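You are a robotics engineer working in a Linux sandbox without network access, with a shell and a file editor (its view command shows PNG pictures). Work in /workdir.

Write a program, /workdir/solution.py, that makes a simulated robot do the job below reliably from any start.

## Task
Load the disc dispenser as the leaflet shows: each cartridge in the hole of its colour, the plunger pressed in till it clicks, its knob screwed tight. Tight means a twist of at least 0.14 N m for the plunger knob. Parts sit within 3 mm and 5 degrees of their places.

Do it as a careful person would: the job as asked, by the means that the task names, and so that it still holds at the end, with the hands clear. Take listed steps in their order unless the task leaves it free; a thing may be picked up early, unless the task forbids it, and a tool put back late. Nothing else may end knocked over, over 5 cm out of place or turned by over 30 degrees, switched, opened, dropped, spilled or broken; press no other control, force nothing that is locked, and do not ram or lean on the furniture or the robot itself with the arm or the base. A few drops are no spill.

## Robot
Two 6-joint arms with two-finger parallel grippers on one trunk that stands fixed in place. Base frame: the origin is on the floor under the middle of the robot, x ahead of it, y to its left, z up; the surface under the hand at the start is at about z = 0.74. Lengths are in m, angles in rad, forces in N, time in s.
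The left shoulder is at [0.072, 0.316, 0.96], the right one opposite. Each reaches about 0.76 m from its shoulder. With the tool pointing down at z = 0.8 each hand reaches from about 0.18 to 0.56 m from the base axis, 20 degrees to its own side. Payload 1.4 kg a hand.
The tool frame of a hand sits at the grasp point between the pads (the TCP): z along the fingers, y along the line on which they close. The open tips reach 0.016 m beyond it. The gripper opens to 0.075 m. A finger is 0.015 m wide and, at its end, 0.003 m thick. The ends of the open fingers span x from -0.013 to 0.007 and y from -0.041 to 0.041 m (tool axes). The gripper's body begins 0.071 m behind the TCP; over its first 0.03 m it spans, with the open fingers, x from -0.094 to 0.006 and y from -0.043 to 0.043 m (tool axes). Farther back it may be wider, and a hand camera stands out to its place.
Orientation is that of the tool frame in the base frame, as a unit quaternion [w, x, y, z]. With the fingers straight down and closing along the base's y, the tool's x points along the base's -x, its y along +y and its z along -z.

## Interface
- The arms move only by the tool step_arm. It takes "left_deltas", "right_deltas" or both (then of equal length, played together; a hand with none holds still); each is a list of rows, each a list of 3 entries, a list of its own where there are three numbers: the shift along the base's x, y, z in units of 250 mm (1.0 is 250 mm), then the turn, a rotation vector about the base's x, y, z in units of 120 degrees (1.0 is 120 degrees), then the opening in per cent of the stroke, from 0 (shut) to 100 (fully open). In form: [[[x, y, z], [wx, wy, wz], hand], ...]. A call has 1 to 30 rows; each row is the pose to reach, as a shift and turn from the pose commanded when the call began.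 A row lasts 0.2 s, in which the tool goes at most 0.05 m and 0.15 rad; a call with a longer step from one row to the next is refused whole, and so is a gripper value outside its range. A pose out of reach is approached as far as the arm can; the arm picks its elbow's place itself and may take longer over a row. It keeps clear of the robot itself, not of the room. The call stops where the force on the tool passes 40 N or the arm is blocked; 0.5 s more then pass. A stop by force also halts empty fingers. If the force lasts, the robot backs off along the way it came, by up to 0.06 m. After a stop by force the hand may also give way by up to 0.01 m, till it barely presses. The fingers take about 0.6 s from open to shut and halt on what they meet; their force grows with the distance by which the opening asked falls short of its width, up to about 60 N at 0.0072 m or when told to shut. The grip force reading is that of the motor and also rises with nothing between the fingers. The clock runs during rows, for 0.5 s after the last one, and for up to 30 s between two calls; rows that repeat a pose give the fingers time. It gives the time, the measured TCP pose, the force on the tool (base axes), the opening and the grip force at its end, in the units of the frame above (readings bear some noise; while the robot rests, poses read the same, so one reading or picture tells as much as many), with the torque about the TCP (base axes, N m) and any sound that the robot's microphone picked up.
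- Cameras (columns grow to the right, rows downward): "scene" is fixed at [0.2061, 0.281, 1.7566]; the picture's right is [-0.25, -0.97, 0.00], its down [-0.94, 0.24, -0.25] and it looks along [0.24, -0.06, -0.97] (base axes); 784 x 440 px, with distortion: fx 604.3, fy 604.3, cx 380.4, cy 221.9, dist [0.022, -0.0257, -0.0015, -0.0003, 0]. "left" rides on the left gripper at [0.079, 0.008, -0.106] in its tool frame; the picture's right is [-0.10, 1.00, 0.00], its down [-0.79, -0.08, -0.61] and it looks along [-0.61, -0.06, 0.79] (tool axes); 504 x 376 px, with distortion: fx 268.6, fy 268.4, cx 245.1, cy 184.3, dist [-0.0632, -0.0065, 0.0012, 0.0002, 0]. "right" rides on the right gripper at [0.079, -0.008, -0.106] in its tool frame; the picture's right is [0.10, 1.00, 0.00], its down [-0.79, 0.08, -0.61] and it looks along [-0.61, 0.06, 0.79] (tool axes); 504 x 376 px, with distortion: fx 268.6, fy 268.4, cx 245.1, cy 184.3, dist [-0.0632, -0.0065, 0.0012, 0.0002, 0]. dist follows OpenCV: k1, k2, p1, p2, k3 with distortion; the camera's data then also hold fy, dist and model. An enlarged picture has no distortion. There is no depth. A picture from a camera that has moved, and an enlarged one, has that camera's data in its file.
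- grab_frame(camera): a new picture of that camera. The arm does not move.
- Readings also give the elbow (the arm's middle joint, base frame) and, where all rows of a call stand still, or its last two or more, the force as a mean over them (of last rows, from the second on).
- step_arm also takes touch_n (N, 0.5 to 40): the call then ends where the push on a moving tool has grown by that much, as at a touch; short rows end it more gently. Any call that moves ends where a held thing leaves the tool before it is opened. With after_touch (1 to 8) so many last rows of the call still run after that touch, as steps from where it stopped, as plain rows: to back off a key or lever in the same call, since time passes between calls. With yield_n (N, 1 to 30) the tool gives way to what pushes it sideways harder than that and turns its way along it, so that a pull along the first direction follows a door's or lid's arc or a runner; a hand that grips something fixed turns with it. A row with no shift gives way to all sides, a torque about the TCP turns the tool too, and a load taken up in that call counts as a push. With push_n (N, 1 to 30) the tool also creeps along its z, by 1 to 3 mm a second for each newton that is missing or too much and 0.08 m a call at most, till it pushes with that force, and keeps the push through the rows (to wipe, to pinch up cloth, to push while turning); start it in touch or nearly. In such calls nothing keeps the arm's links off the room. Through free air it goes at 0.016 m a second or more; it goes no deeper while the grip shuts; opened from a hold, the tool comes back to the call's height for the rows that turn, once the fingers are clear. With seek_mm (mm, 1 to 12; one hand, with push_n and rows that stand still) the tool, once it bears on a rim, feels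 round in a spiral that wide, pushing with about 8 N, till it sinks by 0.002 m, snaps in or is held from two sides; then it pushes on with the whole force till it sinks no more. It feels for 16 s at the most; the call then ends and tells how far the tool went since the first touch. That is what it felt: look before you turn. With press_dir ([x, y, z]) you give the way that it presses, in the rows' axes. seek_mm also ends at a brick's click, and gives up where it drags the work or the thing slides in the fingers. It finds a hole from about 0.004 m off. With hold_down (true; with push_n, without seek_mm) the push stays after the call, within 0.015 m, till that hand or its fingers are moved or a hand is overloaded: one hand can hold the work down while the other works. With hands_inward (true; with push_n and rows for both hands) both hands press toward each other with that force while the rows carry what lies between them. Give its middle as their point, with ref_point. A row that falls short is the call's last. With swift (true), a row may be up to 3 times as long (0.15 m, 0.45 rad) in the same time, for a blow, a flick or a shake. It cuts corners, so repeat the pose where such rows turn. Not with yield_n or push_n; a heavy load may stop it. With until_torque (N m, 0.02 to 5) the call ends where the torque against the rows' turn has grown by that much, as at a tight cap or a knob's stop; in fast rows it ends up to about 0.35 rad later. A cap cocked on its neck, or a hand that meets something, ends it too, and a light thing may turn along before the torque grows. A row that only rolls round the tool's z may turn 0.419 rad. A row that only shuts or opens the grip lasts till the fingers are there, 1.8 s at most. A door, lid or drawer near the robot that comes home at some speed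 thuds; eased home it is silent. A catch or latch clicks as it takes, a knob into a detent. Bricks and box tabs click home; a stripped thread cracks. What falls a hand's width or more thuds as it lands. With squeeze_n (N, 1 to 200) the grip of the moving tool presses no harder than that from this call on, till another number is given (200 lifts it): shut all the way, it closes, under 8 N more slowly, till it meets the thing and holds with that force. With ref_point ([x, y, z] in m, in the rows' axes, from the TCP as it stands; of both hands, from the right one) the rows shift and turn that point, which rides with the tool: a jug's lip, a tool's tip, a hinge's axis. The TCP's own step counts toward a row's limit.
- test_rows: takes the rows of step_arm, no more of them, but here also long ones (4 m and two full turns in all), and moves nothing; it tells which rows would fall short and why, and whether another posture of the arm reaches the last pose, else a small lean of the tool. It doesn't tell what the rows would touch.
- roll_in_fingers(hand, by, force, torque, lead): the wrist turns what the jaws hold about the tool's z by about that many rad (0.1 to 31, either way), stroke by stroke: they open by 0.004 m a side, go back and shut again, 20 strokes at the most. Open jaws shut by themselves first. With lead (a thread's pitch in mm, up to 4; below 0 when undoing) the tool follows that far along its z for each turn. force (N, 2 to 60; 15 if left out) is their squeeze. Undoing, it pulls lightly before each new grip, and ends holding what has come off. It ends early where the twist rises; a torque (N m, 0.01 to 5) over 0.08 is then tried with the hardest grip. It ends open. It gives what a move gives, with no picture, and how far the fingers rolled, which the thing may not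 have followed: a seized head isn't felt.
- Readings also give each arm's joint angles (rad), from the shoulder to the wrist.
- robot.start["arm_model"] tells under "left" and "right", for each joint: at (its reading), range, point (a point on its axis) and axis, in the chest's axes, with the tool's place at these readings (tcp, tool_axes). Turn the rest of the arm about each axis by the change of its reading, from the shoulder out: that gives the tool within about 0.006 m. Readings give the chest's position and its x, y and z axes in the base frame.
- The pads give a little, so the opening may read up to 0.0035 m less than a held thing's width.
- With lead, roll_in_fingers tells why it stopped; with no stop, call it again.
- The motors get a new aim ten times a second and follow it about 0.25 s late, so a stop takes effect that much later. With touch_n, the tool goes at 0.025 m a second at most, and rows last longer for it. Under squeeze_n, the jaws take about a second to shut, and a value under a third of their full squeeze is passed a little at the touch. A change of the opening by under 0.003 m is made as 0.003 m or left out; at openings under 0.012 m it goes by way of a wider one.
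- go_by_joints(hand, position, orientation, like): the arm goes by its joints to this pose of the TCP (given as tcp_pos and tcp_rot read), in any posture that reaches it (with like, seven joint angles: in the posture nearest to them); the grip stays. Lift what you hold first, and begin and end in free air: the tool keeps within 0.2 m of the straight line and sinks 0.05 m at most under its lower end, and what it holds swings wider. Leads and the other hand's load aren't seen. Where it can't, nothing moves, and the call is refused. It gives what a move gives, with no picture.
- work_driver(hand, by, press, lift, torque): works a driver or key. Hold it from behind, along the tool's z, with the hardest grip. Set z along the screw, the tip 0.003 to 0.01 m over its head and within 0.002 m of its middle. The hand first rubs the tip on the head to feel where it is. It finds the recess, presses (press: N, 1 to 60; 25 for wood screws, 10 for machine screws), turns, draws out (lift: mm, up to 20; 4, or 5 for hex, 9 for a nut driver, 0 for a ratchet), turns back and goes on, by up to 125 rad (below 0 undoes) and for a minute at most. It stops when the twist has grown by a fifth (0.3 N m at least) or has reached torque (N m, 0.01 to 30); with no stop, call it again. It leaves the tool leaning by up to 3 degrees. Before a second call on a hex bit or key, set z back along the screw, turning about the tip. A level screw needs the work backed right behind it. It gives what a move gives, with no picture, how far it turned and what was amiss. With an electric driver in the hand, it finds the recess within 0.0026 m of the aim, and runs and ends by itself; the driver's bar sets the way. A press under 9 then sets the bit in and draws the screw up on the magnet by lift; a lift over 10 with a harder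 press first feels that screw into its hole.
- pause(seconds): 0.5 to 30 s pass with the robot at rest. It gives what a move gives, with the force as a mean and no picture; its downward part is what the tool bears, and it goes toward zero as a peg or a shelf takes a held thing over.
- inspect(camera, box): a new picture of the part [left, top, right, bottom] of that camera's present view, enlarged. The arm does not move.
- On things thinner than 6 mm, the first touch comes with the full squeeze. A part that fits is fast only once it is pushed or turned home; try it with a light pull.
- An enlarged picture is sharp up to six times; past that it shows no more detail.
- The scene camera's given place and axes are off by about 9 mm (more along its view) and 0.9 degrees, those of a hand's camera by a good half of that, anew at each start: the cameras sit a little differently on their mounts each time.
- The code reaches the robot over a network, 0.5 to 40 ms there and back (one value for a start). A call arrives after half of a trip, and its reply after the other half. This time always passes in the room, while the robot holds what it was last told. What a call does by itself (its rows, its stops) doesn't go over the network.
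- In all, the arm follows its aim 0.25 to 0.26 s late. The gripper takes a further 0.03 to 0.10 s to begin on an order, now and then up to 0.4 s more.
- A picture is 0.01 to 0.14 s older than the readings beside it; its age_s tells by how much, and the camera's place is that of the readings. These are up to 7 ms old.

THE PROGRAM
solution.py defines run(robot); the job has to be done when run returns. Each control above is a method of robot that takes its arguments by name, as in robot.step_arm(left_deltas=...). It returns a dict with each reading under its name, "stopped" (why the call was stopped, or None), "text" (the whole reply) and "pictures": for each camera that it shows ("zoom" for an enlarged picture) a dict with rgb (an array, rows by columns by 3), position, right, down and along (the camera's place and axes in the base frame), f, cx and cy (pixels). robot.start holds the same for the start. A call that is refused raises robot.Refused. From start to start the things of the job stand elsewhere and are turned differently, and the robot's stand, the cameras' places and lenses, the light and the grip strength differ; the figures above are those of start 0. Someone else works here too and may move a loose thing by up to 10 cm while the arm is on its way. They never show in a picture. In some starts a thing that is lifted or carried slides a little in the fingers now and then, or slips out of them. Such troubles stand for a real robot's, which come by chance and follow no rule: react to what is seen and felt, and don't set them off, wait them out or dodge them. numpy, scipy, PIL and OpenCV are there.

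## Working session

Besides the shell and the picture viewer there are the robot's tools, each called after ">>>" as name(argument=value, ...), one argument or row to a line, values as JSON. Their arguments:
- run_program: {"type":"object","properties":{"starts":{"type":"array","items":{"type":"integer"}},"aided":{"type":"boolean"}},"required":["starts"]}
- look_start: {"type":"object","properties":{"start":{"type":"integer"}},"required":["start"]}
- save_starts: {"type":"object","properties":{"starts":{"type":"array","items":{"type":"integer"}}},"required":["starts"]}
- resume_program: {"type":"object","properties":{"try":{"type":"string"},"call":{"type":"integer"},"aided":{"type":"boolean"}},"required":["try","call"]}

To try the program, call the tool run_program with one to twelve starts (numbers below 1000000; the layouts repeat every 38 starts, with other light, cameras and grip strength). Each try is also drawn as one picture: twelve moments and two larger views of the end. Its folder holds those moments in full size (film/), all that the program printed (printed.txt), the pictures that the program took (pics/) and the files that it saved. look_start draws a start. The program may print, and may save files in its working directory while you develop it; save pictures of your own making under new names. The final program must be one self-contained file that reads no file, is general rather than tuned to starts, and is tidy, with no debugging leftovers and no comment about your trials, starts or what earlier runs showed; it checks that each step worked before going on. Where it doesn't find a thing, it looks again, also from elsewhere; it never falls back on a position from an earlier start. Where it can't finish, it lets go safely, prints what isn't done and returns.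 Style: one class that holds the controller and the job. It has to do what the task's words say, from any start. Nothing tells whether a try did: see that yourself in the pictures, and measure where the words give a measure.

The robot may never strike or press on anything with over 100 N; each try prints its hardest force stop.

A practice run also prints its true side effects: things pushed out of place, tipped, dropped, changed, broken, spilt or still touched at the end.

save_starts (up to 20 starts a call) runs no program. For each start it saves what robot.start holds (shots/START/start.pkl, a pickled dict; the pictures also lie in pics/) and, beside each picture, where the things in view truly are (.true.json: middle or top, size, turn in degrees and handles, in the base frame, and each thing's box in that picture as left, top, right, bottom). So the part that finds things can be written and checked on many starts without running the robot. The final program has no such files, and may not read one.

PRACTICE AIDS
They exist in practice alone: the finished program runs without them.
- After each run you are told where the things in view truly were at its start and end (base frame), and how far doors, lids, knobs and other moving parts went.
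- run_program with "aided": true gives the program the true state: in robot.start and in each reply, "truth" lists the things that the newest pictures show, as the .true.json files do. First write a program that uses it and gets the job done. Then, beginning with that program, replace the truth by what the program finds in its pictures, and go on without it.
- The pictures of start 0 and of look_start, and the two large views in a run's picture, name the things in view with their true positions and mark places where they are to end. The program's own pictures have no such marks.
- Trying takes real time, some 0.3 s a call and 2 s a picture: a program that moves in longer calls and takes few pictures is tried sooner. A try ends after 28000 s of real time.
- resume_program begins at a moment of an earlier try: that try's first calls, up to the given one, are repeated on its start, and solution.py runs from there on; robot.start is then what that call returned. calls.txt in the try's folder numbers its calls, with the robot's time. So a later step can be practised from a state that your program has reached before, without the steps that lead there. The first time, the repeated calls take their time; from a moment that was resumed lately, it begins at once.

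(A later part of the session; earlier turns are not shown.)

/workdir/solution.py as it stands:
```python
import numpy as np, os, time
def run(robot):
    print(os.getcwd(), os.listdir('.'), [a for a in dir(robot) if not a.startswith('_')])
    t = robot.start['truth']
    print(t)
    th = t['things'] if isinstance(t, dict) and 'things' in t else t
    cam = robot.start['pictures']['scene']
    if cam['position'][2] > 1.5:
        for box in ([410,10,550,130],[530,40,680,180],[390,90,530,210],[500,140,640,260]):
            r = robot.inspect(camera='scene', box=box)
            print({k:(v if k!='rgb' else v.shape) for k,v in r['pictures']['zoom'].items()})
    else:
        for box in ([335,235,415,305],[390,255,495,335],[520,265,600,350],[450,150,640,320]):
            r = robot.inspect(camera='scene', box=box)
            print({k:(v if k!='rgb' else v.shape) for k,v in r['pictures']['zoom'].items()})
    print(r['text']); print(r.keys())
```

>>> run_program(
  starts=[1,13],
  aided=true,
)

```text
start 1: the program ran to its end; ended at 0 s after 4 calls; force stops 0; side effects: none; picture: runs/004_start1/film.png
truly, at the start (base frame, m): dispenser body middle [0.567, -0.06, 0.782], turned 105.0 degrees; disc cartridge middle [0.521, 0.157, 0.787], turned -62.0 degrees; disc cartridge middle [0.46, 0.176, 0.787], turned -62.0 degrees; disc cartridge middle [0.542, 0.118, 0.787], turned -62.0 degrees; disc cartridge middle [0.503, 0.097, 0.787], turned -62.0 degrees; disc cartridge middle [0.5, 0.197, 0.787], turned -62.0 degrees; disc cartridge middle [0.481, 0.136, 0.787], turned -62.0 degrees; dispenser plunger middle [0.48, -0.231, 0.803], turned -62.0 degrees; plunger knob middle [0.561, -0.188, 0.755], turned 33.0 degrees; plunger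 block middle [0.48, -0.231, 0.76], turned -62.0 degrees
truly, at the end (base frame, m): dispenser body middle [0.567, -0.06, 0.782], turned 105.0 degrees; disc cartridge middle [0.521, 0.157, 0.787], turned -62.0 degrees; disc cartridge middle [0.46, 0.176, 0.787], turned -62.0 degrees; disc cartridge middle [0.542, 0.118, 0.787], turned -62.0 degrees; disc cartridge middle [0.503, 0.097, 0.787], turned -62.0 degrees; disc cartridge middle [0.5, 0.197, 0.787], turned -62.0 degrees; disc cartridge middle [0.481, 0.136, 0.787], turned -62.0 degrees; dispenser plunger middle [0.48, -0.231, 0.803], turned -62.0 degrees; plunger knob middle [0.561, -0.188, 0.755], turned 33.0 degrees; plunger block middle [0.48, -0.231, 0.76], turned -62.0 degrees
{'name': 'disc cartridge', 'centre': [0.521, 0.157, 0.787], 'size': [0.014, 0.014, 0.084], 'yaw': -62.0, 'tilt': 0, 'foot_top_z': [0.745, 0.829]}, {'name': 'disc cartridge', 'centre': [0.46, 0.176, 0.787], 'size': [0.014, 0.014, 0.084], 'yaw': -62.0, 'tilt': 0, 'foot_top_z': [0.745, 0.829]}, {'name': 'disc cartridge', 'centre': [0.542, 0.118, 0.787], 'size': [0.014, 0.014, 0.084], 'yaw': -62.0, 'tilt': 0, 'foot_top_z': [0.745, 0.829]}, {'name': 'disc cartridge', 'centre': [0.503, 0.097, 0.787], 'size': [0.014, 0.014, 0.084], 'yaw': -62.0, 'tilt': 0, 'foot_top_z': [0.745, 0.829]}, {'name': 'disc cartridge', 'centre': [0.5, 0.197, 0.787], 'size': [0.014, 0.014, 0.084], 'yaw': -62.0, 'tilt': 0, 'foot_top_z': [0.745, 0.829]}, {'name': 'disc cartridge', 'centre': [0.481, 0.136, 0.787], 'size': [0.014, 0.014, 0.084], 'yaw': -62.0, 'tilt': 0, 'foot_top_z': [0.745, 0.829]}, {'name': 'dispenser plunger', 'centre': [0.48, -0.231, 0.803], 'size': [0.022, 0.022, 0.116], 'yaw': -62.0, 'tilt': 0, 'foot_top_z': [0.745, 0.861]}, {'name': 'plunger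 knob', 'centre': [0.561, -0.188, 0.755], 'size': [0.04, 0.04, 0.031], 'yaw': 33.0, 'tilt': 0, 'foot_top_z': [0.74, 0.771]}, {'name': 'plunger block', 'centre': [0.48, -0.231, 0.76], 'size': [0.055, 0.055, 0.04], 'yaw': -62.0, 'tilt': 0, 'foot_top_z': [0.74, 0.78]}]
{'position': array([ 0.2098, -0.2232,  1.83  ]), 'right': array([ 0.6312, -0.7756,  0.    ]), 'down': array([-0.7208, -0.5866, -0.3693]), 'along': array([ 0.2864,  0.2331, -0.9293]), 'f': 2242.1, 'cx': 23.2, 'cy': 783.1, 'age_s': 0.076, 'rgb': (443, 784, 3)}
{'position': array([ 0.2098, -0.2232,  1.83  ]), 'right': array([ 0.6312, -0.7756,  0.    ]), 'down': array([-0.7208, -0.5866, -0.3693]), 'along': array([ 0.2864,  0.2331, -0.9293]), 'f': 1919.8, 'cx': -319.2, 'cy': 575.2, 'age_s': 0.072, 'rgb': (443, 784, 3)}
{'position': array([ 0.2098, -0.2232,  1.83  ]), 'right': array([ 0.6312, -0.7756,  0.    ]), 'down': array([-0.7208, -0.5866, -0.3693]), 'along': array([ 0.2864,  0.2331, -0.9293]), 'f': 2237.5, 'cx': 97.5, 'cy': 487.2, 'age_s': 0.069, 'rgb': (443, 784, 3)}
{'position': array([ 0.2098, -0.2232,  1.83  ]), 'right': array([ 0.6312, -0.7756,  0.    ]), 'down': array([-0.7208, -0.5866, -0.3693]), 'along': array([ 0.2864,  0.2331, -0.9293]), 'f': 2235.8, 'cx': -308.0, 'cy': 302.3, 'age_s': 0.089, 'rgb': (443, 784, 3)}
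3.70 times; it has an f, cx and cy of its own
dict_keys(['stopped', 'text', '3.70 times; it has an f, cx and cy of its own', 'truth', 'pictures'])

start 13: the program ran to its end; ended at 0 s after 4 calls; force stops 0; side effects: none; picture: runs/004_start13/film.png
truly, at the start (base frame, m): dispenser body middle [0.419, -0.104, 0.782], turned 179.0 degrees; disc cartridge middle [0.438, 0.129, 0.787], turned -52.0 degrees; disc cartridge middle [0.375, 0.136, 0.787], turned -52.0 degrees; disc cartridge middle [0.466, 0.093, 0.787], turned -52.0 degrees; disc cartridge middle [0.431, 0.065, 0.787], turned -52.0 degrees; disc cartridge middle [0.41, 0.164, 0.787], turned -52.0 degrees; disc cartridge middle [0.403, 0.101, 0.787], turned -52.0 degrees; dispenser plunger middle [0.572, -0.28, 0.803], turned -111.0 degrees; plunger knob middle [0.567, -0.046, 0.755], turned 177.0 degrees; cartridge block middle [0.42, 0.115, 0.757], turned -52.0 degrees; plunger block middle [0.572, -0.28, 0.76], turned -111.0 degrees
truly, at the end (base frame, m): dispenser body middle [0.419, -0.104, 0.782], turned 179.0 degrees; disc cartridge middle [0.438, 0.129, 0.787], turned -52.0 degrees; disc cartridge middle [0.375, 0.136, 0.787], turned -52.0 degrees; disc cartridge middle [0.466, 0.093, 0.787], turned -52.0 degrees; disc cartridge middle [0.431, 0.065, 0.787], turned -52.0 degrees; disc cartridge middle [0.41, 0.164, 0.787], turned -52.0 degrees; disc cartridge middle [0.403, 0.101, 0.787], turned -52.0 degrees; dispenser plunger middle [0.572, -0.28, 0.803], turned -111.0 degrees; plunger knob middle [0.567, -0.046, 0.755], turned 177.0 degrees; cartridge block middle [0.42, 0.115, 0.757], turned -52.0 degrees; plunger block middle [0.572, -0.28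, 0.76], turned -111.0 degrees
me': 'disc cartridge', 'centre': [0.375, 0.136, 0.787], 'size': [0.014, 0.014, 0.084], 'yaw': -52.0, 'tilt': 0, 'foot_top_z': [0.745, 0.829]}, {'name': 'disc cartridge', 'centre': [0.466, 0.093, 0.787], 'size': [0.014, 0.014, 0.084], 'yaw': -52.0, 'tilt': 0, 'foot_top_z': [0.745, 0.829]}, {'name': 'disc cartridge', 'centre': [0.431, 0.065, 0.787], 'size': [0.014, 0.014, 0.084], 'yaw': -52.0, 'tilt': 0, 'foot_top_z': [0.745, 0.829]}, {'name': 'disc cartridge', 'centre': [0.41, 0.164, 0.787], 'size': [0.014, 0.014, 0.084], 'yaw': -52.0, 'tilt': 0, 'foot_top_z': [0.745, 0.829]}, {'name': 'disc cartridge', 'centre': [0.403, 0.101, 0.787], 'size': [0.014, 0.014, 0.084], 'yaw': -52.0, 'tilt': 0, 'foot_top_z': [0.745, 0.829]}, {'name': 'dispenser plunger', 'centre': [0.572, -0.28, 0.803], 'size': [0.022, 0.022, 0.116], 'yaw': -111.0, 'tilt': 0, 'foot_top_z': [0.745, 0.861]}, {'name': 'plunger knob', 'centre': [0.567, -0.046, 0.755], 'size': [0.04, 0.04, 0.031], 'yaw': 177.0, 'tilt': 0, 'foot_top_z': [0.74, 0.771]}, {'name': 'cartridge block', 'centre': [0.42, 0.115, 0.757], 'size': [0.13, 0.085, 0.035], 'yaw': -52.0, 'tilt': 0, 'foot_top_z': [0.74, 0.775]}, {'name': 'plunger block', 'centre': [0.572, -0.28, 0.76], 'size': [0.055, 0.055, 0.04], 'yaw': -111.0, 'tilt': 0, 'foot_top_z': [0.74, 0.78]}]
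{'position': array([-0.1596, -1.0548,  1.1659]), 'right': array([ 0.8775, -0.4796,  0.    ]), 'down': array([-0.0887, -0.1622, -0.9828]), 'along': array([ 0.4714,  0.8623, -0.1849]), 'f': 3826.1, 'cx': 426.0, 'cy': -83.0, 'age_s': 0.096, 'rgb': (443, 784, 3)}
{'position': array([-0.1596, -1.0548,  1.1659]), 'right': array([ 0.8775, -0.4796,  0.    ]), 'down': array([-0.0887, -0.1622, -0.9828]), 'along': array([ 0.4714,  0.8623, -0.1849]), 'f': 3346.9, 'cx': 48.1, 'cy': -183.2, 'age_s': 0.093, 'rgb': (443, 784, 3)}
{'position': array([-0.1596, -1.0548,  1.1659]), 'right': array([ 0.8775, -0.4796,  0.    ]), 'down': array([-0.0887, -0.1622, -0.9828]), 'along': array([ 0.4714,  0.8623, -0.1849]), 'f': 3154.2, 'cx': -544.0, 'cy': -225.0, 'age_s': 0.103, 'rgb': (443, 784, 3)}
{'position': array([-0.1596, -1.0548,  1.1659]), 'right': array([ 0.8775, -0.4796,  0.    ]), 'down': array([-0.0887, -0.1622, -0.9828]), 'along': array([ 0.4714,  0.8623, -0.1849]), 'f': 1577.1, 'cx': -36.7, 'cy': 187.2, 'age_s': 0.09, 'rgb': (443, 784, 3)}
2.61 times; it has an f, cx and cy of its own
dict_keys(['stopped', 'text', '2.61 times; it has an f, cx and cy of its own', 'truth', 'pictures'])
```

```bash
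cd /workdir; ls -R runs/004_start1 | head -40; head -c 600 runs/004_start1/printed.txt; cat runs/004_start1/calls.txt; python3 -c "
import cv2,glob,numpy as np
for r in ('1','13'):
    f=sorted(glob.glob(f'runs/004_start{r}/pics/*zoom*.png')); im=[cv2.imread(x) for x in f]
    cv2.imwrite(f'v/z{r}.png',np.vstack([np.hstack(im[:2]),np.hstack(im[2:])]))
"
```

```text
runs/004_start1:
calls.txt
film
film.png
pics
printed.txt
solution.py

runs/004_start1/film:
00_0s.png
01_0s.png
02_0s.png
03_0s.png
04_0s.png
05_0s.png
06_0s.png
07_0s.png
08_0s.png
09_0s.png
10_0s.png
11_0s.png

runs/004_start1/pics:
000_left.json
000_left.png
000_right.json
000_right.png
000_scene.json
000_scene.png
001_zoom.json
001_zoom.png
002_zoom.json
002_zoom.png
003_zoom.json
003_zoom.png
004_zoom.json
004_zoom.png
/workdir/runs/004_start1 ['.link', 'solution.py', 'printed.txt', 'pics'] ['Refused', 'start']
[{'name': 'dispenser body', 'centre': [0.567, -0.06, 0.782], 'size': [0.12, 0.12, 0.085], 'yaw': 105.0, 'tilt': 0, 'foot_top_z': [0.74, 0.825]}, {'name': 'disc cartridge', 'centre': [0.521, 0.157, 0.787], 'size': [0.014, 0.014, 0.084], 'yaw': -62.0, 'tilt': 0, 'foot_top_z': [0.745, 0.829]}, {'name': 'disc cartridge', 'centre': [0.46, 0.176, 0.787], 'size': [0.014, 0.014, 0.084], 'yaw': -62.0, 'tilt': 0, 'foot_top_z': [0.745, 0.829]}, {'name': 'disc cartridge', 'centre': [0.542, 0.118, 0.787], 'size': 1 0.0 s inspect
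2 0.1 s inspect
3 0.1 s inspect
4 0.1 s inspect
```

View /workdir/v/z1.png

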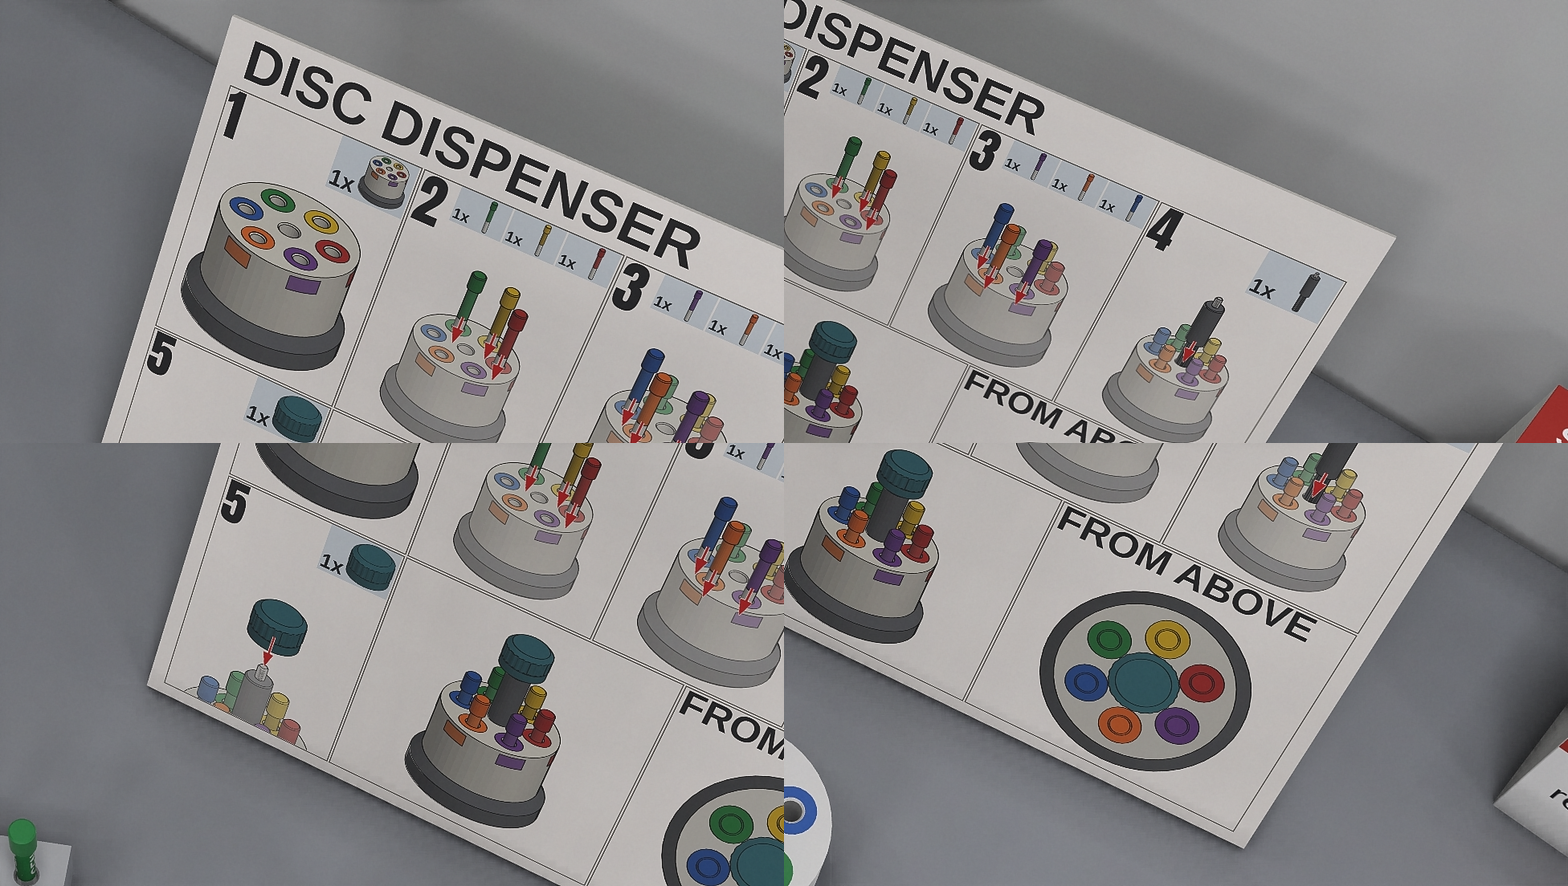

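View /workdir/v/z13.png

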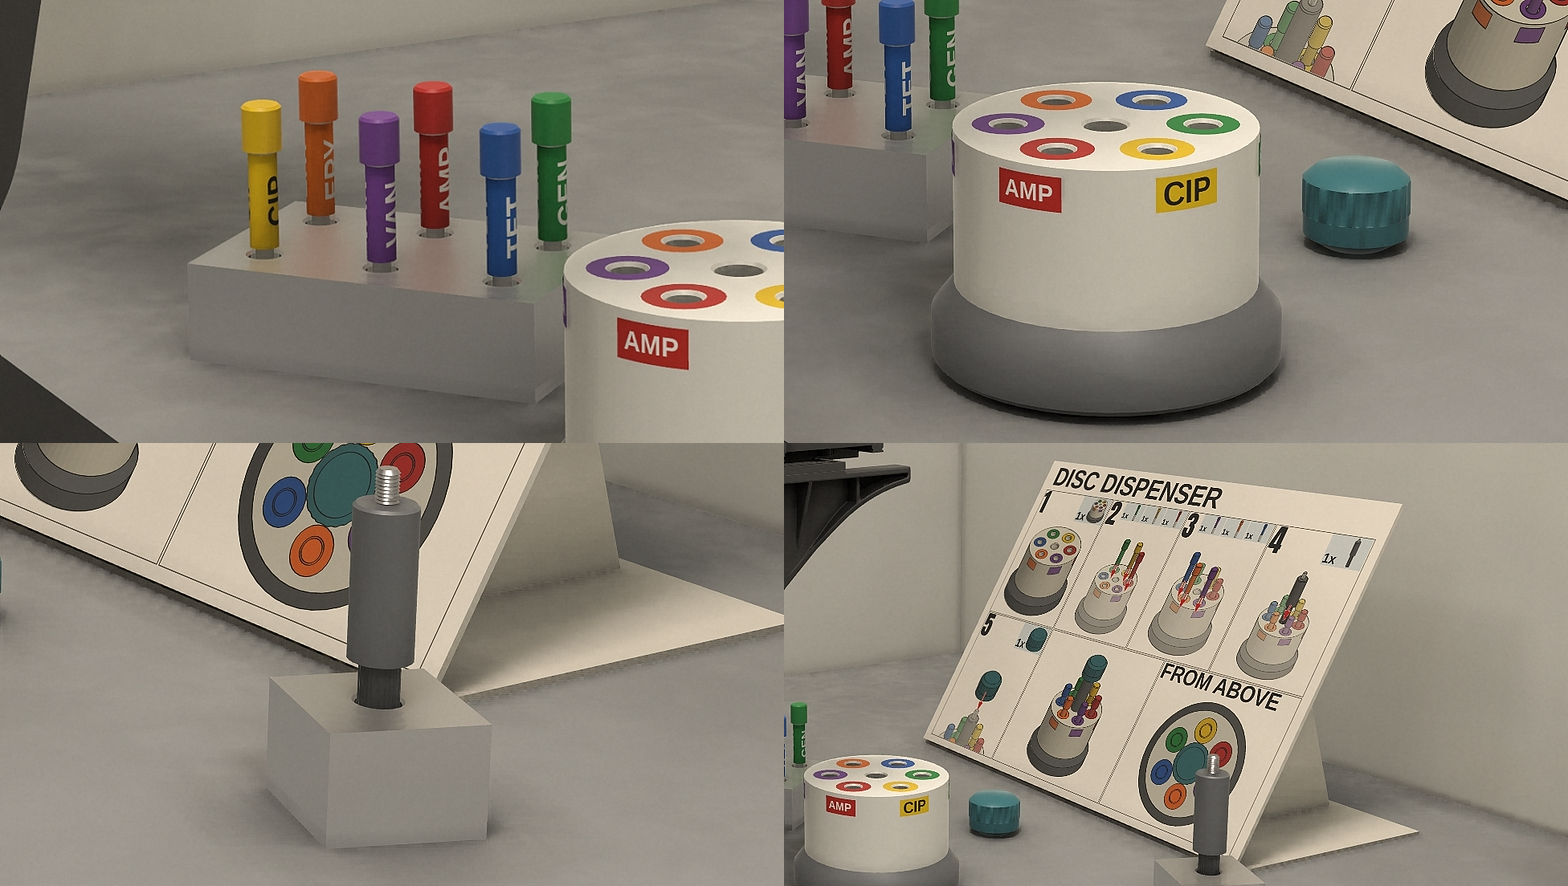

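```bash
cd /workdir; cat > dev/kin0.py <<'E'
import pickle,numpy as np
from scipy.spatial.transform import Rotation as Rot
np.set_printoptions(precision=4,suppress=True,linewidth=160)
def fk(m,q):
    R=np.eye(3);p=np.zeros(3);pts=[];ax=[]
    for a,pt,at,qq in zip(m['axis'],m['point'],m['at'],q):
        a=np.array(a);pt=np.array(pt)
        pts.append(R@pt+p);ax.append(R@a)
        if np.linalg.norm(a)<.5: continue
        r=Rot.from_rotvec(a/np.linalg.norm(a)*(qq-at)).as_matrix()
        p=R@(pt-r@pt)+p;R=R@r
    return R@np.array(m['tcp'])+p,R@np.array(m['tool_axes']).T,np.array(pts),np.array(ax)
for s in (0,1,13):
    d=pickle.load(open(f'shots/{s}/start.pkl','rb'))
    for h in('left','right'):
        m=d['arm_model'][h]
        p,R,pts,ax=fk(m,[0,0,0,np.pi/2,np.pi/2,np.pi/2,0])
        if s==0: print(h,p,'\n',R,'\n',np.hstack([pts,ax]))
        else: print(h,p,pts[3:].ravel())
    print(d['chest position'],{c:(d['pictures'][c]['f'],d['pictures'][c]['cx'],d['pictures'][c]['cy'],d['pictures'][c]['dist']) for c in('left','right')})
for s in range(38):
    d=pickle.load(open(f'shots/{s}/start.pkl','rb'))
    o=[]
    for h in('left','right'):
        q=d[h+'_tcp_rot'];R=Rot.from_quat(q[1:]+q[:1]).as_matrix();c=d['pictures'][h]
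        o+=[np.array(d[h+'_tcp_pos']).round(2),(R.T@(c['position']-d[h+'_tcp_pos'])).round(3),(R.T@c['along']).round(2),c['f']]
    if s%3==0: print(s,*o,d['chest position'][2],d['pictures']['left']['rgb'].shape,d['pictures']['scene']['rgb'].shape)
E
python3 dev/kin0.py
```

```text
left [0.281  0.3    0.0837] 
 [[-1.      0.     -0.0001]
 [-0.0001  1.      0.0001]
 [ 0.0001  0.     -1.    ]] 
 [[ 0.06    0.3    -0.0409  0.      0.     -1.    ]
 [ 0.08    0.3     0.     -0.0001  1.      0.    ]
 [ 0.08    0.3     0.      0.      0.      0.    ]
 [ 0.08    0.3     0.264  -0.0001  1.      0.    ]
 [ 0.325   0.3     0.324  -0.0001  1.      0.    ]
 [ 0.3645  0.3001  0.25    1.      0.0001 -0.    ]
 [ 0.325   0.3     0.2147  0.0001 -0.0001  1.    ]]
right [ 0.281  -0.3     0.0837] 
 [[-1.      0.0001 -0.    ]
 [ 0.      1.      0.    ]
 [-0.      0.     -1.    ]] 
 [[ 0.06   -0.3    -0.0409  0.      0.      1.    ]
 [ 0.08   -0.2999  0.     -0.0001  1.      0.    ]
 [ 0.08   -0.2999  0.      0.      0.      0.    ]
 [ 0.08   -0.3     0.264  -0.0001  1.     -0.    ]
 [ 0.325  -0.2999  0.324  -0.0001  1.     -0.    ]
 [ 0.3645 -0.3     0.25   -1.     -0.0001 -0.    ]
 [ 0.325  -0.3     0.2147 -0.      0.     -1.    ]]
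[-0.0001, -0.0002, 0.9599] {'left': (268.6, 245.1, 184.3, array([-0.0632, -0.0065,  0.0012,  0.0002,  0.    ])), 'right': (268.6, 245.1, 184.3, array([-0.0632, -0.0065,  0.0012,  0.0002,  0.    ]))}
left [0.2811 0.3    0.0837] [0.08   0.2999 0.264  0.325  0.3    0.324  0.3645 0.3    0.25   0.325  0.3    0.2147]
right [ 0.281  -0.2999  0.0837] [ 0.08   -0.2999  0.264   0.325  -0.3     0.324   0.3644 -0.3     0.25    0.325  -0.3     0.2147]
[0.0001, 0.0001, 0.9598] {'left': (268.6, 245.1, 184.3, array([-0.0632, -0.0065,  0.0012,  0.0002,  0.    ])), 'right': (268.6, 245.1, 184.3, array([-0.0632, -0.0065,  0.0012,  0.0002,  0.    ]))}
left [0.281  0.3    0.0837] [0.08   0.3    0.264  0.325  0.2999 0.3241 0.3645 0.3    0.2501 0.3249 0.3    0.2148]
right [ 0.2809 -0.3     0.0837] [ 0.08   -0.2999  0.264   0.325  -0.3     0.324   0.3646 -0.3     0.25    0.325  -0.3001  0.2147]
[0.0001, 0.0001, 0.96] {'left': (268.6, 245.1, 184.3, array([-0.0632, -0.0065,  0.0012,  0.0002,  0.    ])), 'right': (268.6, 245.1, 184.3, array([-0.0632, -0.0065,  0.0012,  0.0002,  0.    ]))}
0 [0.19 0.53 0.99] [ 0.079  0.008 -0.106] [-0.61 -0.06  0.79] 268.6 [ 0.27 -0.    0.99] [ 0.08  -0.007 -0.107] [-0.61  0.06  0.79] 268.6 0.9599 (376, 504, 3) (440, 784, 3)
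3 [0.23 0.49 0.99] [ 0.079  0.008 -0.107] [-0.61 -0.06  0.79] 268.6 [ 0.26 -0.07  0.99] [ 0.08  -0.007 -0.107] [-0.61  0.06  0.79] 268.6 0.9602 (376, 504, 3) (440, 784, 3)
6 [0.25 0.48 0.99] [ 0.08   0.008 -0.107] [-0.61 -0.06  0.79] 268.6 [ 0.31 -0.12  0.99] [ 0.081 -0.006 -0.107] [-0.61  0.06  0.79] 268.6 0.96 (376, 504, 3) (440, 784, 3)
9 [0.21 0.52 0.99] [ 0.079  0.008 -0.107] [-0.61 -0.06  0.79] 268.6 [ 0.27 -0.02  0.99] [ 0.079 -0.009 -0.107] [-0.61  0.06  0.79] 268.6 0.9601 (376, 504, 3) (440, 784, 3)
12 [0.23 0.5  0.99] [ 0.08   0.007 -0.107] [-0.61 -0.06  0.79] 268.6 [ 0.26 -0.08  0.99] [ 0.081 -0.008 -0.107] [-0.61  0.06  0.79] 268.6 0.96 (376, 504, 3) (440, 784, 3)
15 [0.21 0.51 1.03] [ 0.079  0.008 -0.107] [-0.61 -0.06  0.79] 268.6 [ 0.27 -0.06  0.99] [ 0.08  -0.009 -0.107] [-0.61  0.06  0.79] 268.6 0.9601 (376, 504, 3) (440, 784, 3)
18 [0.2  0.52 0.99] [ 0.079  0.008 -0.107] [-0.61 -0.06  0.79] 268.6 [ 0.3  -0.39  0.99] [ 0.08  -0.009 -0.106] [-0.61  0.06  0.79] 268.6 0.9602 (376, 504, 3) (440, 784, 3)
21 [0.32 0.23 0.99] [ 0.079  0.007 -0.107] [-0.61 -0.06  0.79] 268.6 [ 0.26 -0.06  1.01] [ 0.081 -0.009 -0.107] [-0.61  0.06  0.79] 268.6 0.9599 (376, 504, 3) (440, 784, 3)
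24 [0.23 0.49 0.99] [ 0.079  0.008 -0.107] [-0.61 -0.06  0.79] 268.6 [ 0.31 -0.11  0.99] [ 0.08  -0.009 -0.107] [-0.61  0.06  0.79] 268.6 0.9599 (376, 504, 3) (440, 784, 3)
27 [0.3  0.15 0.99] [ 0.08   0.008 -0.107] [-0.61 -0.06  0.79] 268.6 [ 0.29 -0.16  0.99] [ 0.081 -0.007 -0.106] [-0.61  0.06  0.79] 268.6 0.9599 (376, 504, 3) (440, 784, 3)
30 [0.23 0.5  0.99] [ 0.08   0.008 -0.107] [-0.61 -0.06  0.79] 268.6 [ 0.27 -0.03  0.99] [ 0.08  -0.007 -0.107] [-0.61  0.06  0.79] 268.6 0.9601 (376, 504, 3) (440, 784, 3)
33 [0.24 0.49 0.99] [ 0.079  0.008 -0.107] [-0.61 -0.06  0.79] 268.6 [ 0.26 -0.07  0.99] [ 0.078 -0.008 -0.107] [-0.61  0.06  0.79] 268.6 0.9599 (376, 504, 3) (440, 784, 3)
36 [0.32 0.23 1.03] [ 0.079  0.008 -0.107] [-0.61 -0.06  0.79] 268.6 [ 0.26 -0.09  1.01] [ 0.078 -0.007 -0.107] [-0.61  0.06  0.79] 268.6 0.9601 (376, 504, 3) (440, 784, 3)
```

```bash
cd /workdir; cat > dev/base.py <<'E'
import numpy as np, cv2, pickle, time
from scipy.spatial.transform import Rotation as Rot
np.set_printoptions(precision=4,suppress=True,linewidth=160)
DOWN=np.diag([-1.,1,-1])
def rot(v): return Rot.from_rotvec(v).as_matrix()
def rv(R): return Rot.from_matrix(R).as_rotvec()
def att(yaw,pitch): return rot([0,0,yaw])@rot([0,-pitch,0])@DOWN
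BASE={'left':np.array([.06,.3]),'right':np.array([.06,-.3])}
class X:
    def __init__(s,robot):
        s.r=robot; s.last=dict(robot.start); s.grip={'left':100,'right':100}; s.log=[]
        s.cmd={h:s.pose(h) for h in BASE}
        s.truth={}
        for t in robot.start.get('truth',[]): s.truth.setdefault(t['name'],[]).append(t)
    def pose(s,h):
        q=s.last[h+'_tcp_rot']
        return np.array(s.last[h+'_tcp_pos']),Rot.from_quat(list(q[1:])+[q[0]]).as_matrix()
    def step(s,h,dp,dr=(0,0,0),grip=None,v=.03,w=.12,hold=0,**kw):
        dp=np.array(dp,float);dr=np.array(dr,float)
        if grip is not None: s.grip[h]=grip
        n=max(1,int(np.ceil(max(np.linalg.norm(dp)/v,np.linalg.norm(dr)/w))))
        k=int(np.ceil(n/(30-hold)));n=int(np.ceil(n/k))
        for _ in range(k):
            rows=[[(dp/k*min(1,i/n)/.25).tolist(),(dr/k*min(1,i/n)/np.radians(120)).tolist(),s.grip[h]] for i in range(1,n+1+hold)]
            r=s.r.step_arm(**{h+'_deltas':rows},**kw)
            s.last.update(r)
            if r['stopped']: print('STOP',r['stopped']); break
        s.cmd[h]=(s.cmd[h][0]+dp,rot(dr)@s.cmd[h][1])
        return r
    def goto(s,h,p,R,**kw):
        p0,R0=s.pose(h)
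        return s.step(h,np.array(p)-p0,rv(R@R0.T),**kw)
    def err(s,h,p,R):
        p0,R0=s.pose(h); return (p0-p)*1000,np.degrees(rv(R0@R.T))
    def snap(s,cam,box=None,tag=''):
        r=s.r.grab_frame(camera=cam) if box is None else s.r.inspect(camera=cam,box=[int(b) for b in box])
        pic=r['pictures'][cam if box is None else 'zoom']
        s.log.append(dict(tag=tag,cam=cam,box=box,pic=pic,state={k:v for k,v in s.last.items() if k not in('pictures','text')},truth=r.get('truth')))
        return pic
    def save(s): pickle.dump(s.log,open('log.pkl','wb'))
def project(pic,P):
    d=np.asarray(P)-pic['position']; z=d@pic['along']; x=d@pic['right']/z; y=d@pic['down']/z
    if 'dist' in pic:
        k1,k2,p1,p2,k3=pic['dist']; r2=x*x+y*y; g=1+k1*r2+k2*r2**2+k3*r2**3
        x,y=x*g+2*p1*x*y+p2*(r2+2*x*x),y*g+p1*(r2+2*y*y)+2*p2*x*y
    return np.stack([pic['cx']+pic['f']*x,pic['cy']+pic.get('fy',pic['f'])*y],-1)
E
cat > dev/e1.py <<'E'
def run(robot):
    x=X(robot); B=np.array(x.truth['dispenser body'][0]['centre']); B[2]=.825
    x.goto('right',[.25,-.45,1.0],att(0,0))
    h='left'; d=B[:2]-BASE[h]; yaw=np.arctan2(d[1],d[0])
    p=B+[0,0,.10]; R=att(yaw,np.radians(30))
    t=time.time()
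    r=x.goto(h,p+[0,0,.06],R); print(r['text'],list(r['pictures']),time.time()-t)
    print('cmd err',*x.err(h,*x.cmd[h]))
    for i in range(5):
        x.goto(h,p,R); print('err',*x.err(h,p,R),'cmd',*x.err(h,*x.cmd[h]),x.last[h+'_wrist_force'],x.last['clock'])
    t=time.time();pic=x.snap(h); print('grab',time.time()-t)
    c=project(pic,B);t=time.time(); z=x.snap(h,[c[0]-100,c[1]-75,c[0]+100,c[1]+75]); print('zoom',time.time()-t,z['rgb'].shape,z['f'])
    for ax in range(3):
        for sg in (1,1,1,1,1,1,-1,-1,-1,-1,-1,-1,-1,-1,-1,-1,1,1,1,1):
            p0,R0=x.pose(h); dp=np.zeros(3); dp[ax]=sg*.001
            x.step(h,dp); print(ax,sg,*[a.round(2) for a in x.err(h,p0,R0)],x.last[h+'_wrist_force'])
    t=time.time(); r=robot.pause(seconds=2); p0,R0=x.pose(h);x.last.update(r); print(*x.err(h,p0,R0),time.time()-t)
    x.save()
E
cat dev/base.py dev/e1.py > solution.py
```

```text
(no output)
```

>>> run_program(
  starts=[2],
  aided=true,
)

```text
start 2: the program crashed; ended at 11 s after 9 calls; force stops 0; side effects: none; picture: runs/005_start2/film.png
truly, at the start (base frame, m): dispenser body middle [0.453, 0.01, 0.782], turned 117.0 degrees; disc cartridge middle [0.531, 0.251, 0.787], turned -80.0 degrees; disc cartridge middle [0.479, 0.288, 0.787], turned -80.0 degrees; disc cartridge middle [0.538, 0.207, 0.787], turned -80.0 degrees; disc cartridge middle [0.494, 0.199, 0.787], turned -80.0 degrees; disc cartridge middle [0.523, 0.295, 0.787], turned -80.0 degrees; disc cartridge middle [0.486, 0.243, 0.787], turned -80.0 degrees; dispenser plunger middle [0.455, -0.159, 0.803], turned -111.0 degrees; plunger knob middle [0.52, -0.341, 0.755], turned 140.0 degrees; plunger block middle [0.455, -0.159, 0.76], turned -111.0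 degrees; cartridge block middle [0.509, 0.247, 0.757], turned -80.0 degrees
truly, at the end (base frame, m): dispenser body middle [0.453, 0.01, 0.782], turned 117.0 degrees; disc cartridge middle [0.531, 0.251, 0.787], turned -80.0 degrees; disc cartridge middle [0.479, 0.288, 0.787], turned -80.0 degrees; disc cartridge middle [0.538, 0.207, 0.787], turned -80.0 degrees; disc cartridge middle [0.523, 0.295, 0.787], turned -80.0 degrees; disc cartridge middle [0.486, 0.243, 0.787], turned -80.0 degrees; dispenser plunger middle [0.455, -0.159, 0.803], turned -111.0 degrees; plunger knob middle [0.52, -0.341, 0.755], turned 140.0 degrees; plunger block middle [0.455, -0.159, 0.76], turned -111.0 degrees; cartridge block middle [0.509, 0.247, 0.757], turned -80.0 degrees; leaflet middle [0.764, 0.043, 0.873], turned -85.0 degrees
clock: 7.1
left_tcp_pos: [0.4477, 0.0149, 0.9848]
left_tcp_rot: [0.24, 0.303, 0.918, -0.086]
left_wrist_force: [-6.1, 4.6, -3.2]
left_moment: [0.01, 0.07, -0.08]
left_width: 0.075
left_finger_force: 0.1
left_joint angles: [0.628, 0.517, 0.0, 1.19, 0.92, 1.553, -0.005]
left_elbow: [0.1821, 0.211, 1.1891]
right_tcp_pos: [0.2458, -0.4505, 0.9997]
right_tcp_rot: [-0.002, 0.003, 1.0, -0.005]
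right_wrist_force: [-3.9, 3.2, -3.3]
right_moment: [-0.04, 0.0, -0.05]
right_width: 0.075
right_finger_force: 0.0
right_joint angles: [-0.574, 0.009, 0.0, 1.738, 1.391, 1.58, -0.569]
right_elbow: [0.0791, -0.312, 1.224]
left joints allow a turn about the tool's z of: [2.094, -2.094]
chest position: [-0.0001, 0.0001, 0.9599]
chest axes: [[1.0, 0.0, 0.0], [0.0, 1.0, 0.0], [0.0, 0.0, 1.0]] [] 1.8751521110534668
cmd err [-5.4  5.  -0.2] [-0.2992  0.7951 -0.2995]
err [2.2 0.1 8.2] [ 0.2279 -0.3419  0.0706] cmd [-3.2  5.1  8. ] [-0.0709  0.4536 -0.2282] [1.5, 1.4, 1.7] 8.2
err [ 4.9 -2.2  4.2] [-0.3059 -1.1611  0.1244] cmd [ 1.7  2.9 12.2] [-0.3758 -0.709  -0.1071] [0.8, 1.1, 3.3] 8.9
err [ 2.5 -0.7 -1.1] [-0.1301 -0.7214  0.0168] cmd [ 4.2  2.2 11.1] [-0.5088 -1.4291 -0.0881] [0.2, 0.3, 1.4] 9.6
err [ 1.8 -0.5 -1.4] [ 0.0253 -0.5082  0.1661] cmd [6.  1.7 9.7] [-0.4825 -1.9378  0.0786] [-1.2, 1.7, 0.2] 10.3
err [-0.8  0.6 -2.5] [0.1371 0.1854 0.117 ] cmd [5.2 2.3 7.2] [-0.3482 -1.7515  0.1992] [-2.4, 2.9, 0.7] 11.1
grab 1.0935783386230469
Traceback (most recent call last):
  File "solution.py", line 58, in run
    c=project(pic,B);t=time.time(); z=x.snap(h,[c[0]-100,c[1]-75,c[0]+100,c[1]+75]); print('zoom',time.time()-t,z['rgb'].shape,z['f'])
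                                      ~~~~~~^^^^^^^^^^^^^^^^^^^^^^^^^^^^^^^^^^^^^^^
  File "solution.py", line 36, in snap
    r=s.r.grab_frame(camera=cam) if box is None else s.r.inspect(camera=cam,box=[int(b) for b in box])
                                                     ~~~~~~~~~~~^^^^^^^^^^^^^^^^^^^^^^^^^^^^^^^^^^^^^^
Refused: -31 is not a number from 0 to 376
```

```bash
cd /workdir; ls runs/005_start2/pics; python3 - <<'E'
s=open('dev/base.py').read()
s=s.replace("box=[int(b) for b in box])","box=[int(np.clip(b,0,m)) for b,m in zip(box,(784,440)*2 if cam=='scene' else (504,376)*2)])")
open('dev/base.py','w').write(s)
E
sed -i 's/p=B+\[0,0,.10\]/p=B+[0,0,.08]/' dev/e1.py; cat dev/base.py dev/e1.py > solution.py
```

```text
000_left.json
000_left.png
000_right.json
000_right.png
000_scene.json
000_scene.png
009_left.json
009_left.png
```

>>> run_program(
  starts=[2],
  aided=true,
)

```text
start 2: the program ran to its end; ended at 57 s after 70 calls; force stops 0; side effects: none; picture: runs/006_start2/film.png
truly, at the start (base frame, m): dispenser body middle [0.453, 0.01, 0.782], turned 117.0 degrees; disc cartridge middle [0.531, 0.251, 0.787], turned -80.0 degrees; disc cartridge middle [0.479, 0.288, 0.787], turned -80.0 degrees; disc cartridge middle [0.538, 0.207, 0.787], turned -80.0 degrees; disc cartridge middle [0.494, 0.199, 0.787], turned -80.0 degrees; disc cartridge middle [0.523, 0.295, 0.787], turned -80.0 degrees; disc cartridge middle [0.486, 0.243, 0.787], turned -80.0 degrees; dispenser plunger middle [0.455, -0.159, 0.803], turned -111.0 degrees; plunger knob middle [0.52, -0.341, 0.755], turned 140.0 degrees; plunger block middle [0.455, -0.159, 0.76], turned -111.0 degrees; cartridge block middle [0.509, 0.247,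 0.757], turned -80.0 degrees
truly, at the end (base frame, m): dispenser body middle [0.453, 0.01, 0.782], turned 117.0 degrees; disc cartridge middle [0.531, 0.251, 0.787], turned -80.0 degrees; disc cartridge middle [0.479, 0.288, 0.787], turned -80.0 degrees; disc cartridge middle [0.538, 0.207, 0.787], turned -80.0 degrees; disc cartridge middle [0.523, 0.295, 0.787], turned -80.0 degrees; disc cartridge middle [0.486, 0.243, 0.787], turned -80.0 degrees; dispenser plunger middle [0.455, -0.159, 0.803], turned -111.0 degrees; plunger knob middle [0.52, -0.341, 0.755], turned 140.0 degrees; plunger block middle [0.455, -0.159, 0.76], turned -111.0 degrees; cartridge block middle [0.509, 0.247, 0.757], turned -80.0 degrees; leaflet middle [0.764, 0.043, 0.873], turned -85.0 degrees
0.03] [2.6, -1.1, 1.3]
0 -1 [-2.1  1.3 -2.9] [0.21 0.28 0.  ] [4.0, -1.8, 1.9]
0 -1 [-1.4  1.  -1.4] [ 0.14  0.33 -0.1 ] [4.5, -2.2, 0.6]
0 1 [ 0.   0.  -0.1] [0. 0. 0.] [2.5, -1.6, -0.6]
0 1 [ 0.  -0.1  0. ] [0. 0. 0.] [2.6, -2.2, 0.6]
0 1 [0. 0. 0.] [0. 0. 0.] [1.1, 0.6, -0.2]
0 1 [ 0.2  0.2 -0.1] [0. 0. 0.] [-0.4, 0.5, -1.5]
1 1 [0.1 0.2 0. ] [ 0.08 -0.03  0.13] [0.1, -0.4, 0.2]
1 1 [0.7 0.8 0. ] [-0.02  0.04  0.14] [0.9, -0.9, 0.4]
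1 1 [0.  0.1 0. ] [0. 0. 0.] [1.0, -1.4, 0.7]
1 1 [ 0.2  0.5 -0.1] [-0.03  0.01  0.11] [3.9, -3.1, 2.1]
1 1 [ 0.   0.  -0.1] [0. 0. 0.] [1.8, -2.2, 1.0]
1 1 [ 0.1  0.3 -0.1] [0. 0. 0.] [4.2, -3.3, 0.9]
1 -1 [-0.1  0.1  0. ] [0. 0. 0.] [3.4, -2.0, 0.8]
1 -1 [-0.2 -0.3 -0.1] [ 0.03 -0.01 -0.11] [2.8, -2.2, 0.8]
1 -1 [-0.2 -0.3  0. ] [0. 0. 0.] [1.2, -1.8, 0.5]
1 -1 [-0.2 -0.1  0.2] [0. 0. 0.] [0.8, -1.5, 0.6]
1 -1 [-0.3 -0.5  0. ] [ 0.02 -0.04 -0.14] [-0.5, 0.6, -1.3]
1 -1 [-0.4 -0.8 -0.1] [0. 0. 0.] [-1.3, 1.4, -0.7]
1 -1 [-0.1 -0.3  0. ] [ 0.03 -0.01 -0.11] [-1.8, 2.9, -0.3]
1 -1 [0. 0. 0.] [0. 0. 0.] [-3.8, 2.6, -1.4]
1 -1 [ 0.  -0.2  0.1] [0. 0. 0.] [-4.9, 3.9, -1.1]
1 -1 [ 0.1 -1.   0.7] [-0.13  0.04  0.08] [-5.0, 5.0, -1.6]
1 1 [ 0.  -0.3  0.1] [0. 0. 0.] [-4.4, 2.6, -1.7]
1 1 [0.  0.1 0.1] [-0.03 -0.11  0.01] [-3.3, 1.9, -1.7]
1 1 [0.4 0.4 0. ] [0. 0. 0.] [-2.0, 1.8, -0.3]
1 1 [0.2 0.5 0. ] [-0.03  0.01  0.11] [-1.2, 1.0, 1.3]
2 1 [-0.1 -0.2  0.1] [ 0.03 -0.01 -0.11] [-0.5, 0.7, -0.7]
2 1 [ 0.  -0.1  0. ] [0. 0. 0.] [-2.1, 1.2, -1.9]
2 1 [0.3 0.4 0.1] [-0.03  0.01  0.11] [-2.0, 1.5, -1.0]
2 1 [-0.7 -0.1 -0.1] [ 0.06  0.1  -0.11] [-2.3, 2.1, -1.5]
2 1 [-0.5  0.5 -0.2] [0.12 0.11 0.16] [-2.7, 2.4, -1.0]
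2 1 [-0.6  0.3 -0.2] [ 0.2   0.17 -0.1 ] [-3.7, 3.4, -2.2]
2 -1 [0. 0. 0.] [0. 0. 0.] [-4.9, 3.3, -2.6]
2 -1 [-0.2 -0.3  0.1] [0. 0. 0.] [-3.8, 3.1, -2.0]
2 -1 [0.3 0.2 0. ] [-0.11  0.03 -0.03] [-3.5, 3.1, -2.1]
2 -1 [-0.2 -0.3  0.1] [0. 0. 0.] [-2.2, 2.8, -1.3]
2 -1 [0.2 0.3 0. ] [0. 0. 0.] [-0.5, 0.3, 0.3]
2 -1 [ 0.3  0.3 -0.1] [-0.03  0.01  0.11] [-0.4, 0.6, 0.4]
2 -1 [-0.2 -0.3  0. ] [0. 0. 0.] [-1.0, -0.1, 0.7]
2 -1 [0. 0. 0.] [0. 0. 0.] [-0.3, 0.7, 0.4]
2 -1 [0.6 0.  0.4] [-0.17 -0.18 -0.01] [0.6, -0.3, 1.3]
2 -1 [ 0.6 -0.6  0.2] [-0.04 -0.13 -0.03] [0.9, -1.2, 1.3]
2 1 [-0.3 -0.4 -0.1] [ 0.03 -0.01 -0.11] [0.6, -0.3, 0.7]
2 1 [0. 0. 0.] [0. 0. 0.] [-0.3, 0.2, 0.6]
2 1 [0.3 0.3 0. ] [-0.03  0.01  0.11] [0.2, -0.7, 0.0]
2 1 [-0.3 -0.4  0. ] [ 0.03 -0.01 -0.11] [-1.2, 1.3, 0.1]
[0. 0. 0.] [0. 0. 0.] 1.2395844459533691
```

```bash
cd /workdir; sed -n 18,45p runs/006_start2/printed.txt; ls runs/006_start2/pics; python3 -c "
import cv2,glob,numpy as np
a=cv2.imread('runs/006_start2/pics/009_left.png');b=cv2.imread('runs/006_start2/pics/010_zoom.png');print(a.shape,b.shape)
o=np.zeros((max(a.shape[0],b.shape[0]),a.shape[1]+b.shape[1],3),np.uint8);o[:a.shape[0],:504]=a;o[:b.shape[0],504:]=b;cv2.imwrite('v/a.png',o)"
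```

```text
left joints allow a turn about the tool's z of: [2.094, -2.094]
chest position: [-0.0001, 0.0001, 0.9599]
chest axes: [[1.0, 0.0, 0.0], [0.0, 1.0, 0.0], [0.0, 0.0, 1.0]] [] 2.076267719268799
cmd err [-6.   5.  -0.1] [-0.15    0.8933 -0.2459]
err [ 3.1 -0.4  8.2] [ 0.024  -0.1584  0.1102] cmd [-2.9  4.6  8.1] [-0.1266  0.7349 -0.1357] [0.8, 0.0, 2.0] 8.2
err [ 4.2 -2.3  1.6] [-0.3325 -0.8875  0.1122] cmd [1.3 2.3 9.7] [-0.4577 -0.153  -0.0265] [1.1, -0.2, 1.7] 8.9
err [ 2.7 -2.2 -1. ] [-0.2697 -0.7917 -0.0021] cmd [4.  0.1 8.7] [-0.7279 -0.9437 -0.0253] [1.5, -0.5, 1.2] 9.6
err [ 2.1 -2.1 -1.4] [-0.3216 -0.6899 -0.1794] cmd [ 6.1 -2.   7.3] [-1.0511 -1.6324 -0.2008] [1.7, -0.9, 0.6] 10.3
err [-1.6  1.  -3.2] [0.4539 0.3453 0.0842] cmd [ 4.5 -1.   4.1] [-0.5939 -1.2893 -0.1164] [0.8, 0.1, 1.3] 11.1
grab 1.0142157077789307
zoom 0.5195467472076416 (376, 504, 3) 644.9
0 1 [-0.8  0.8 -0.5] [ 0.07  0.21 -0.02] [-0.1, 1.5, 1.1]
0 1 [ 0.2  0.3 -0.1] [0.04 0.13 0.03] [-1.8, 0.7, 0.1]
0 1 [-0.3  0.6 -0.4] [0.11 0.08 0.12] [-2.5, 2.3, -0.6]
0 1 [ 0.   0.5 -0.1] [ 0.03  0.11 -0.01] [-6.4, 4.3, -1.7]
0 1 [ 1.2 -0.4  1.8] [-0.07 -0.21  0.02] [-6.6, 3.9, -1.0]
0 1 [ 0.2  0.1 -0.4] [0.14 0.07 0.02] [-7.1, 3.9, -1.1]
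0 -1 [-0.1 -0.2 -0.1] [0. 0. 0.] [-6.1, 5.0, -0.6]
0 -1 [-0.2 -0.2  0. ] [0. 0. 0.] [-3.9, 3.0, -0.3]
0 -1 [-0.4 -0.4  0. ] [-0.11 -0.08 -0.12] [-2.1, 1.2, 0.7]
0 -1 [-0.2 -0.2  0. ] [0. 0. 0.] [-0.5, 1.2, -0.1]
0 -1 [-0.3 -0.4  0. ] [ 0.02 -0.04 -0.14] [-1.4, 1.4, 0.2]
0 -1 [-0.1 -0.1  0. ] [0. 0. 0.] [1.9, -0.3, 0.4]
0 -1 [-0.2 -0.1  0. ] [0. 0. 0.] [3.2, -2.1, -0.2]
0 -1 [-0.1  0.  -0.1] [0.04 0.13 0.03] [2.6, -1.1, 1.3]
0 -1 [-2.1  1.3 -2.9] [0.21 0.28 0.  ] [4.0, -1.8, 1.9]
0 -1 [-1.4  1.  -1.4] [ 0.14  0.33 -0.1 ] [4.5, -2.2, 0.6]
0 1 [ 0.   0.  -0.1] [0. 0. 0.] [2.5, -1.6, -0.6]
000_left.json
000_left.png
000_right.json
000_right.png
000_scene.json
000_scene.png
009_left.json
009_left.png
010_zoom.json
010_zoom.png
(376, 504, 3) (376, 504, 3)
```

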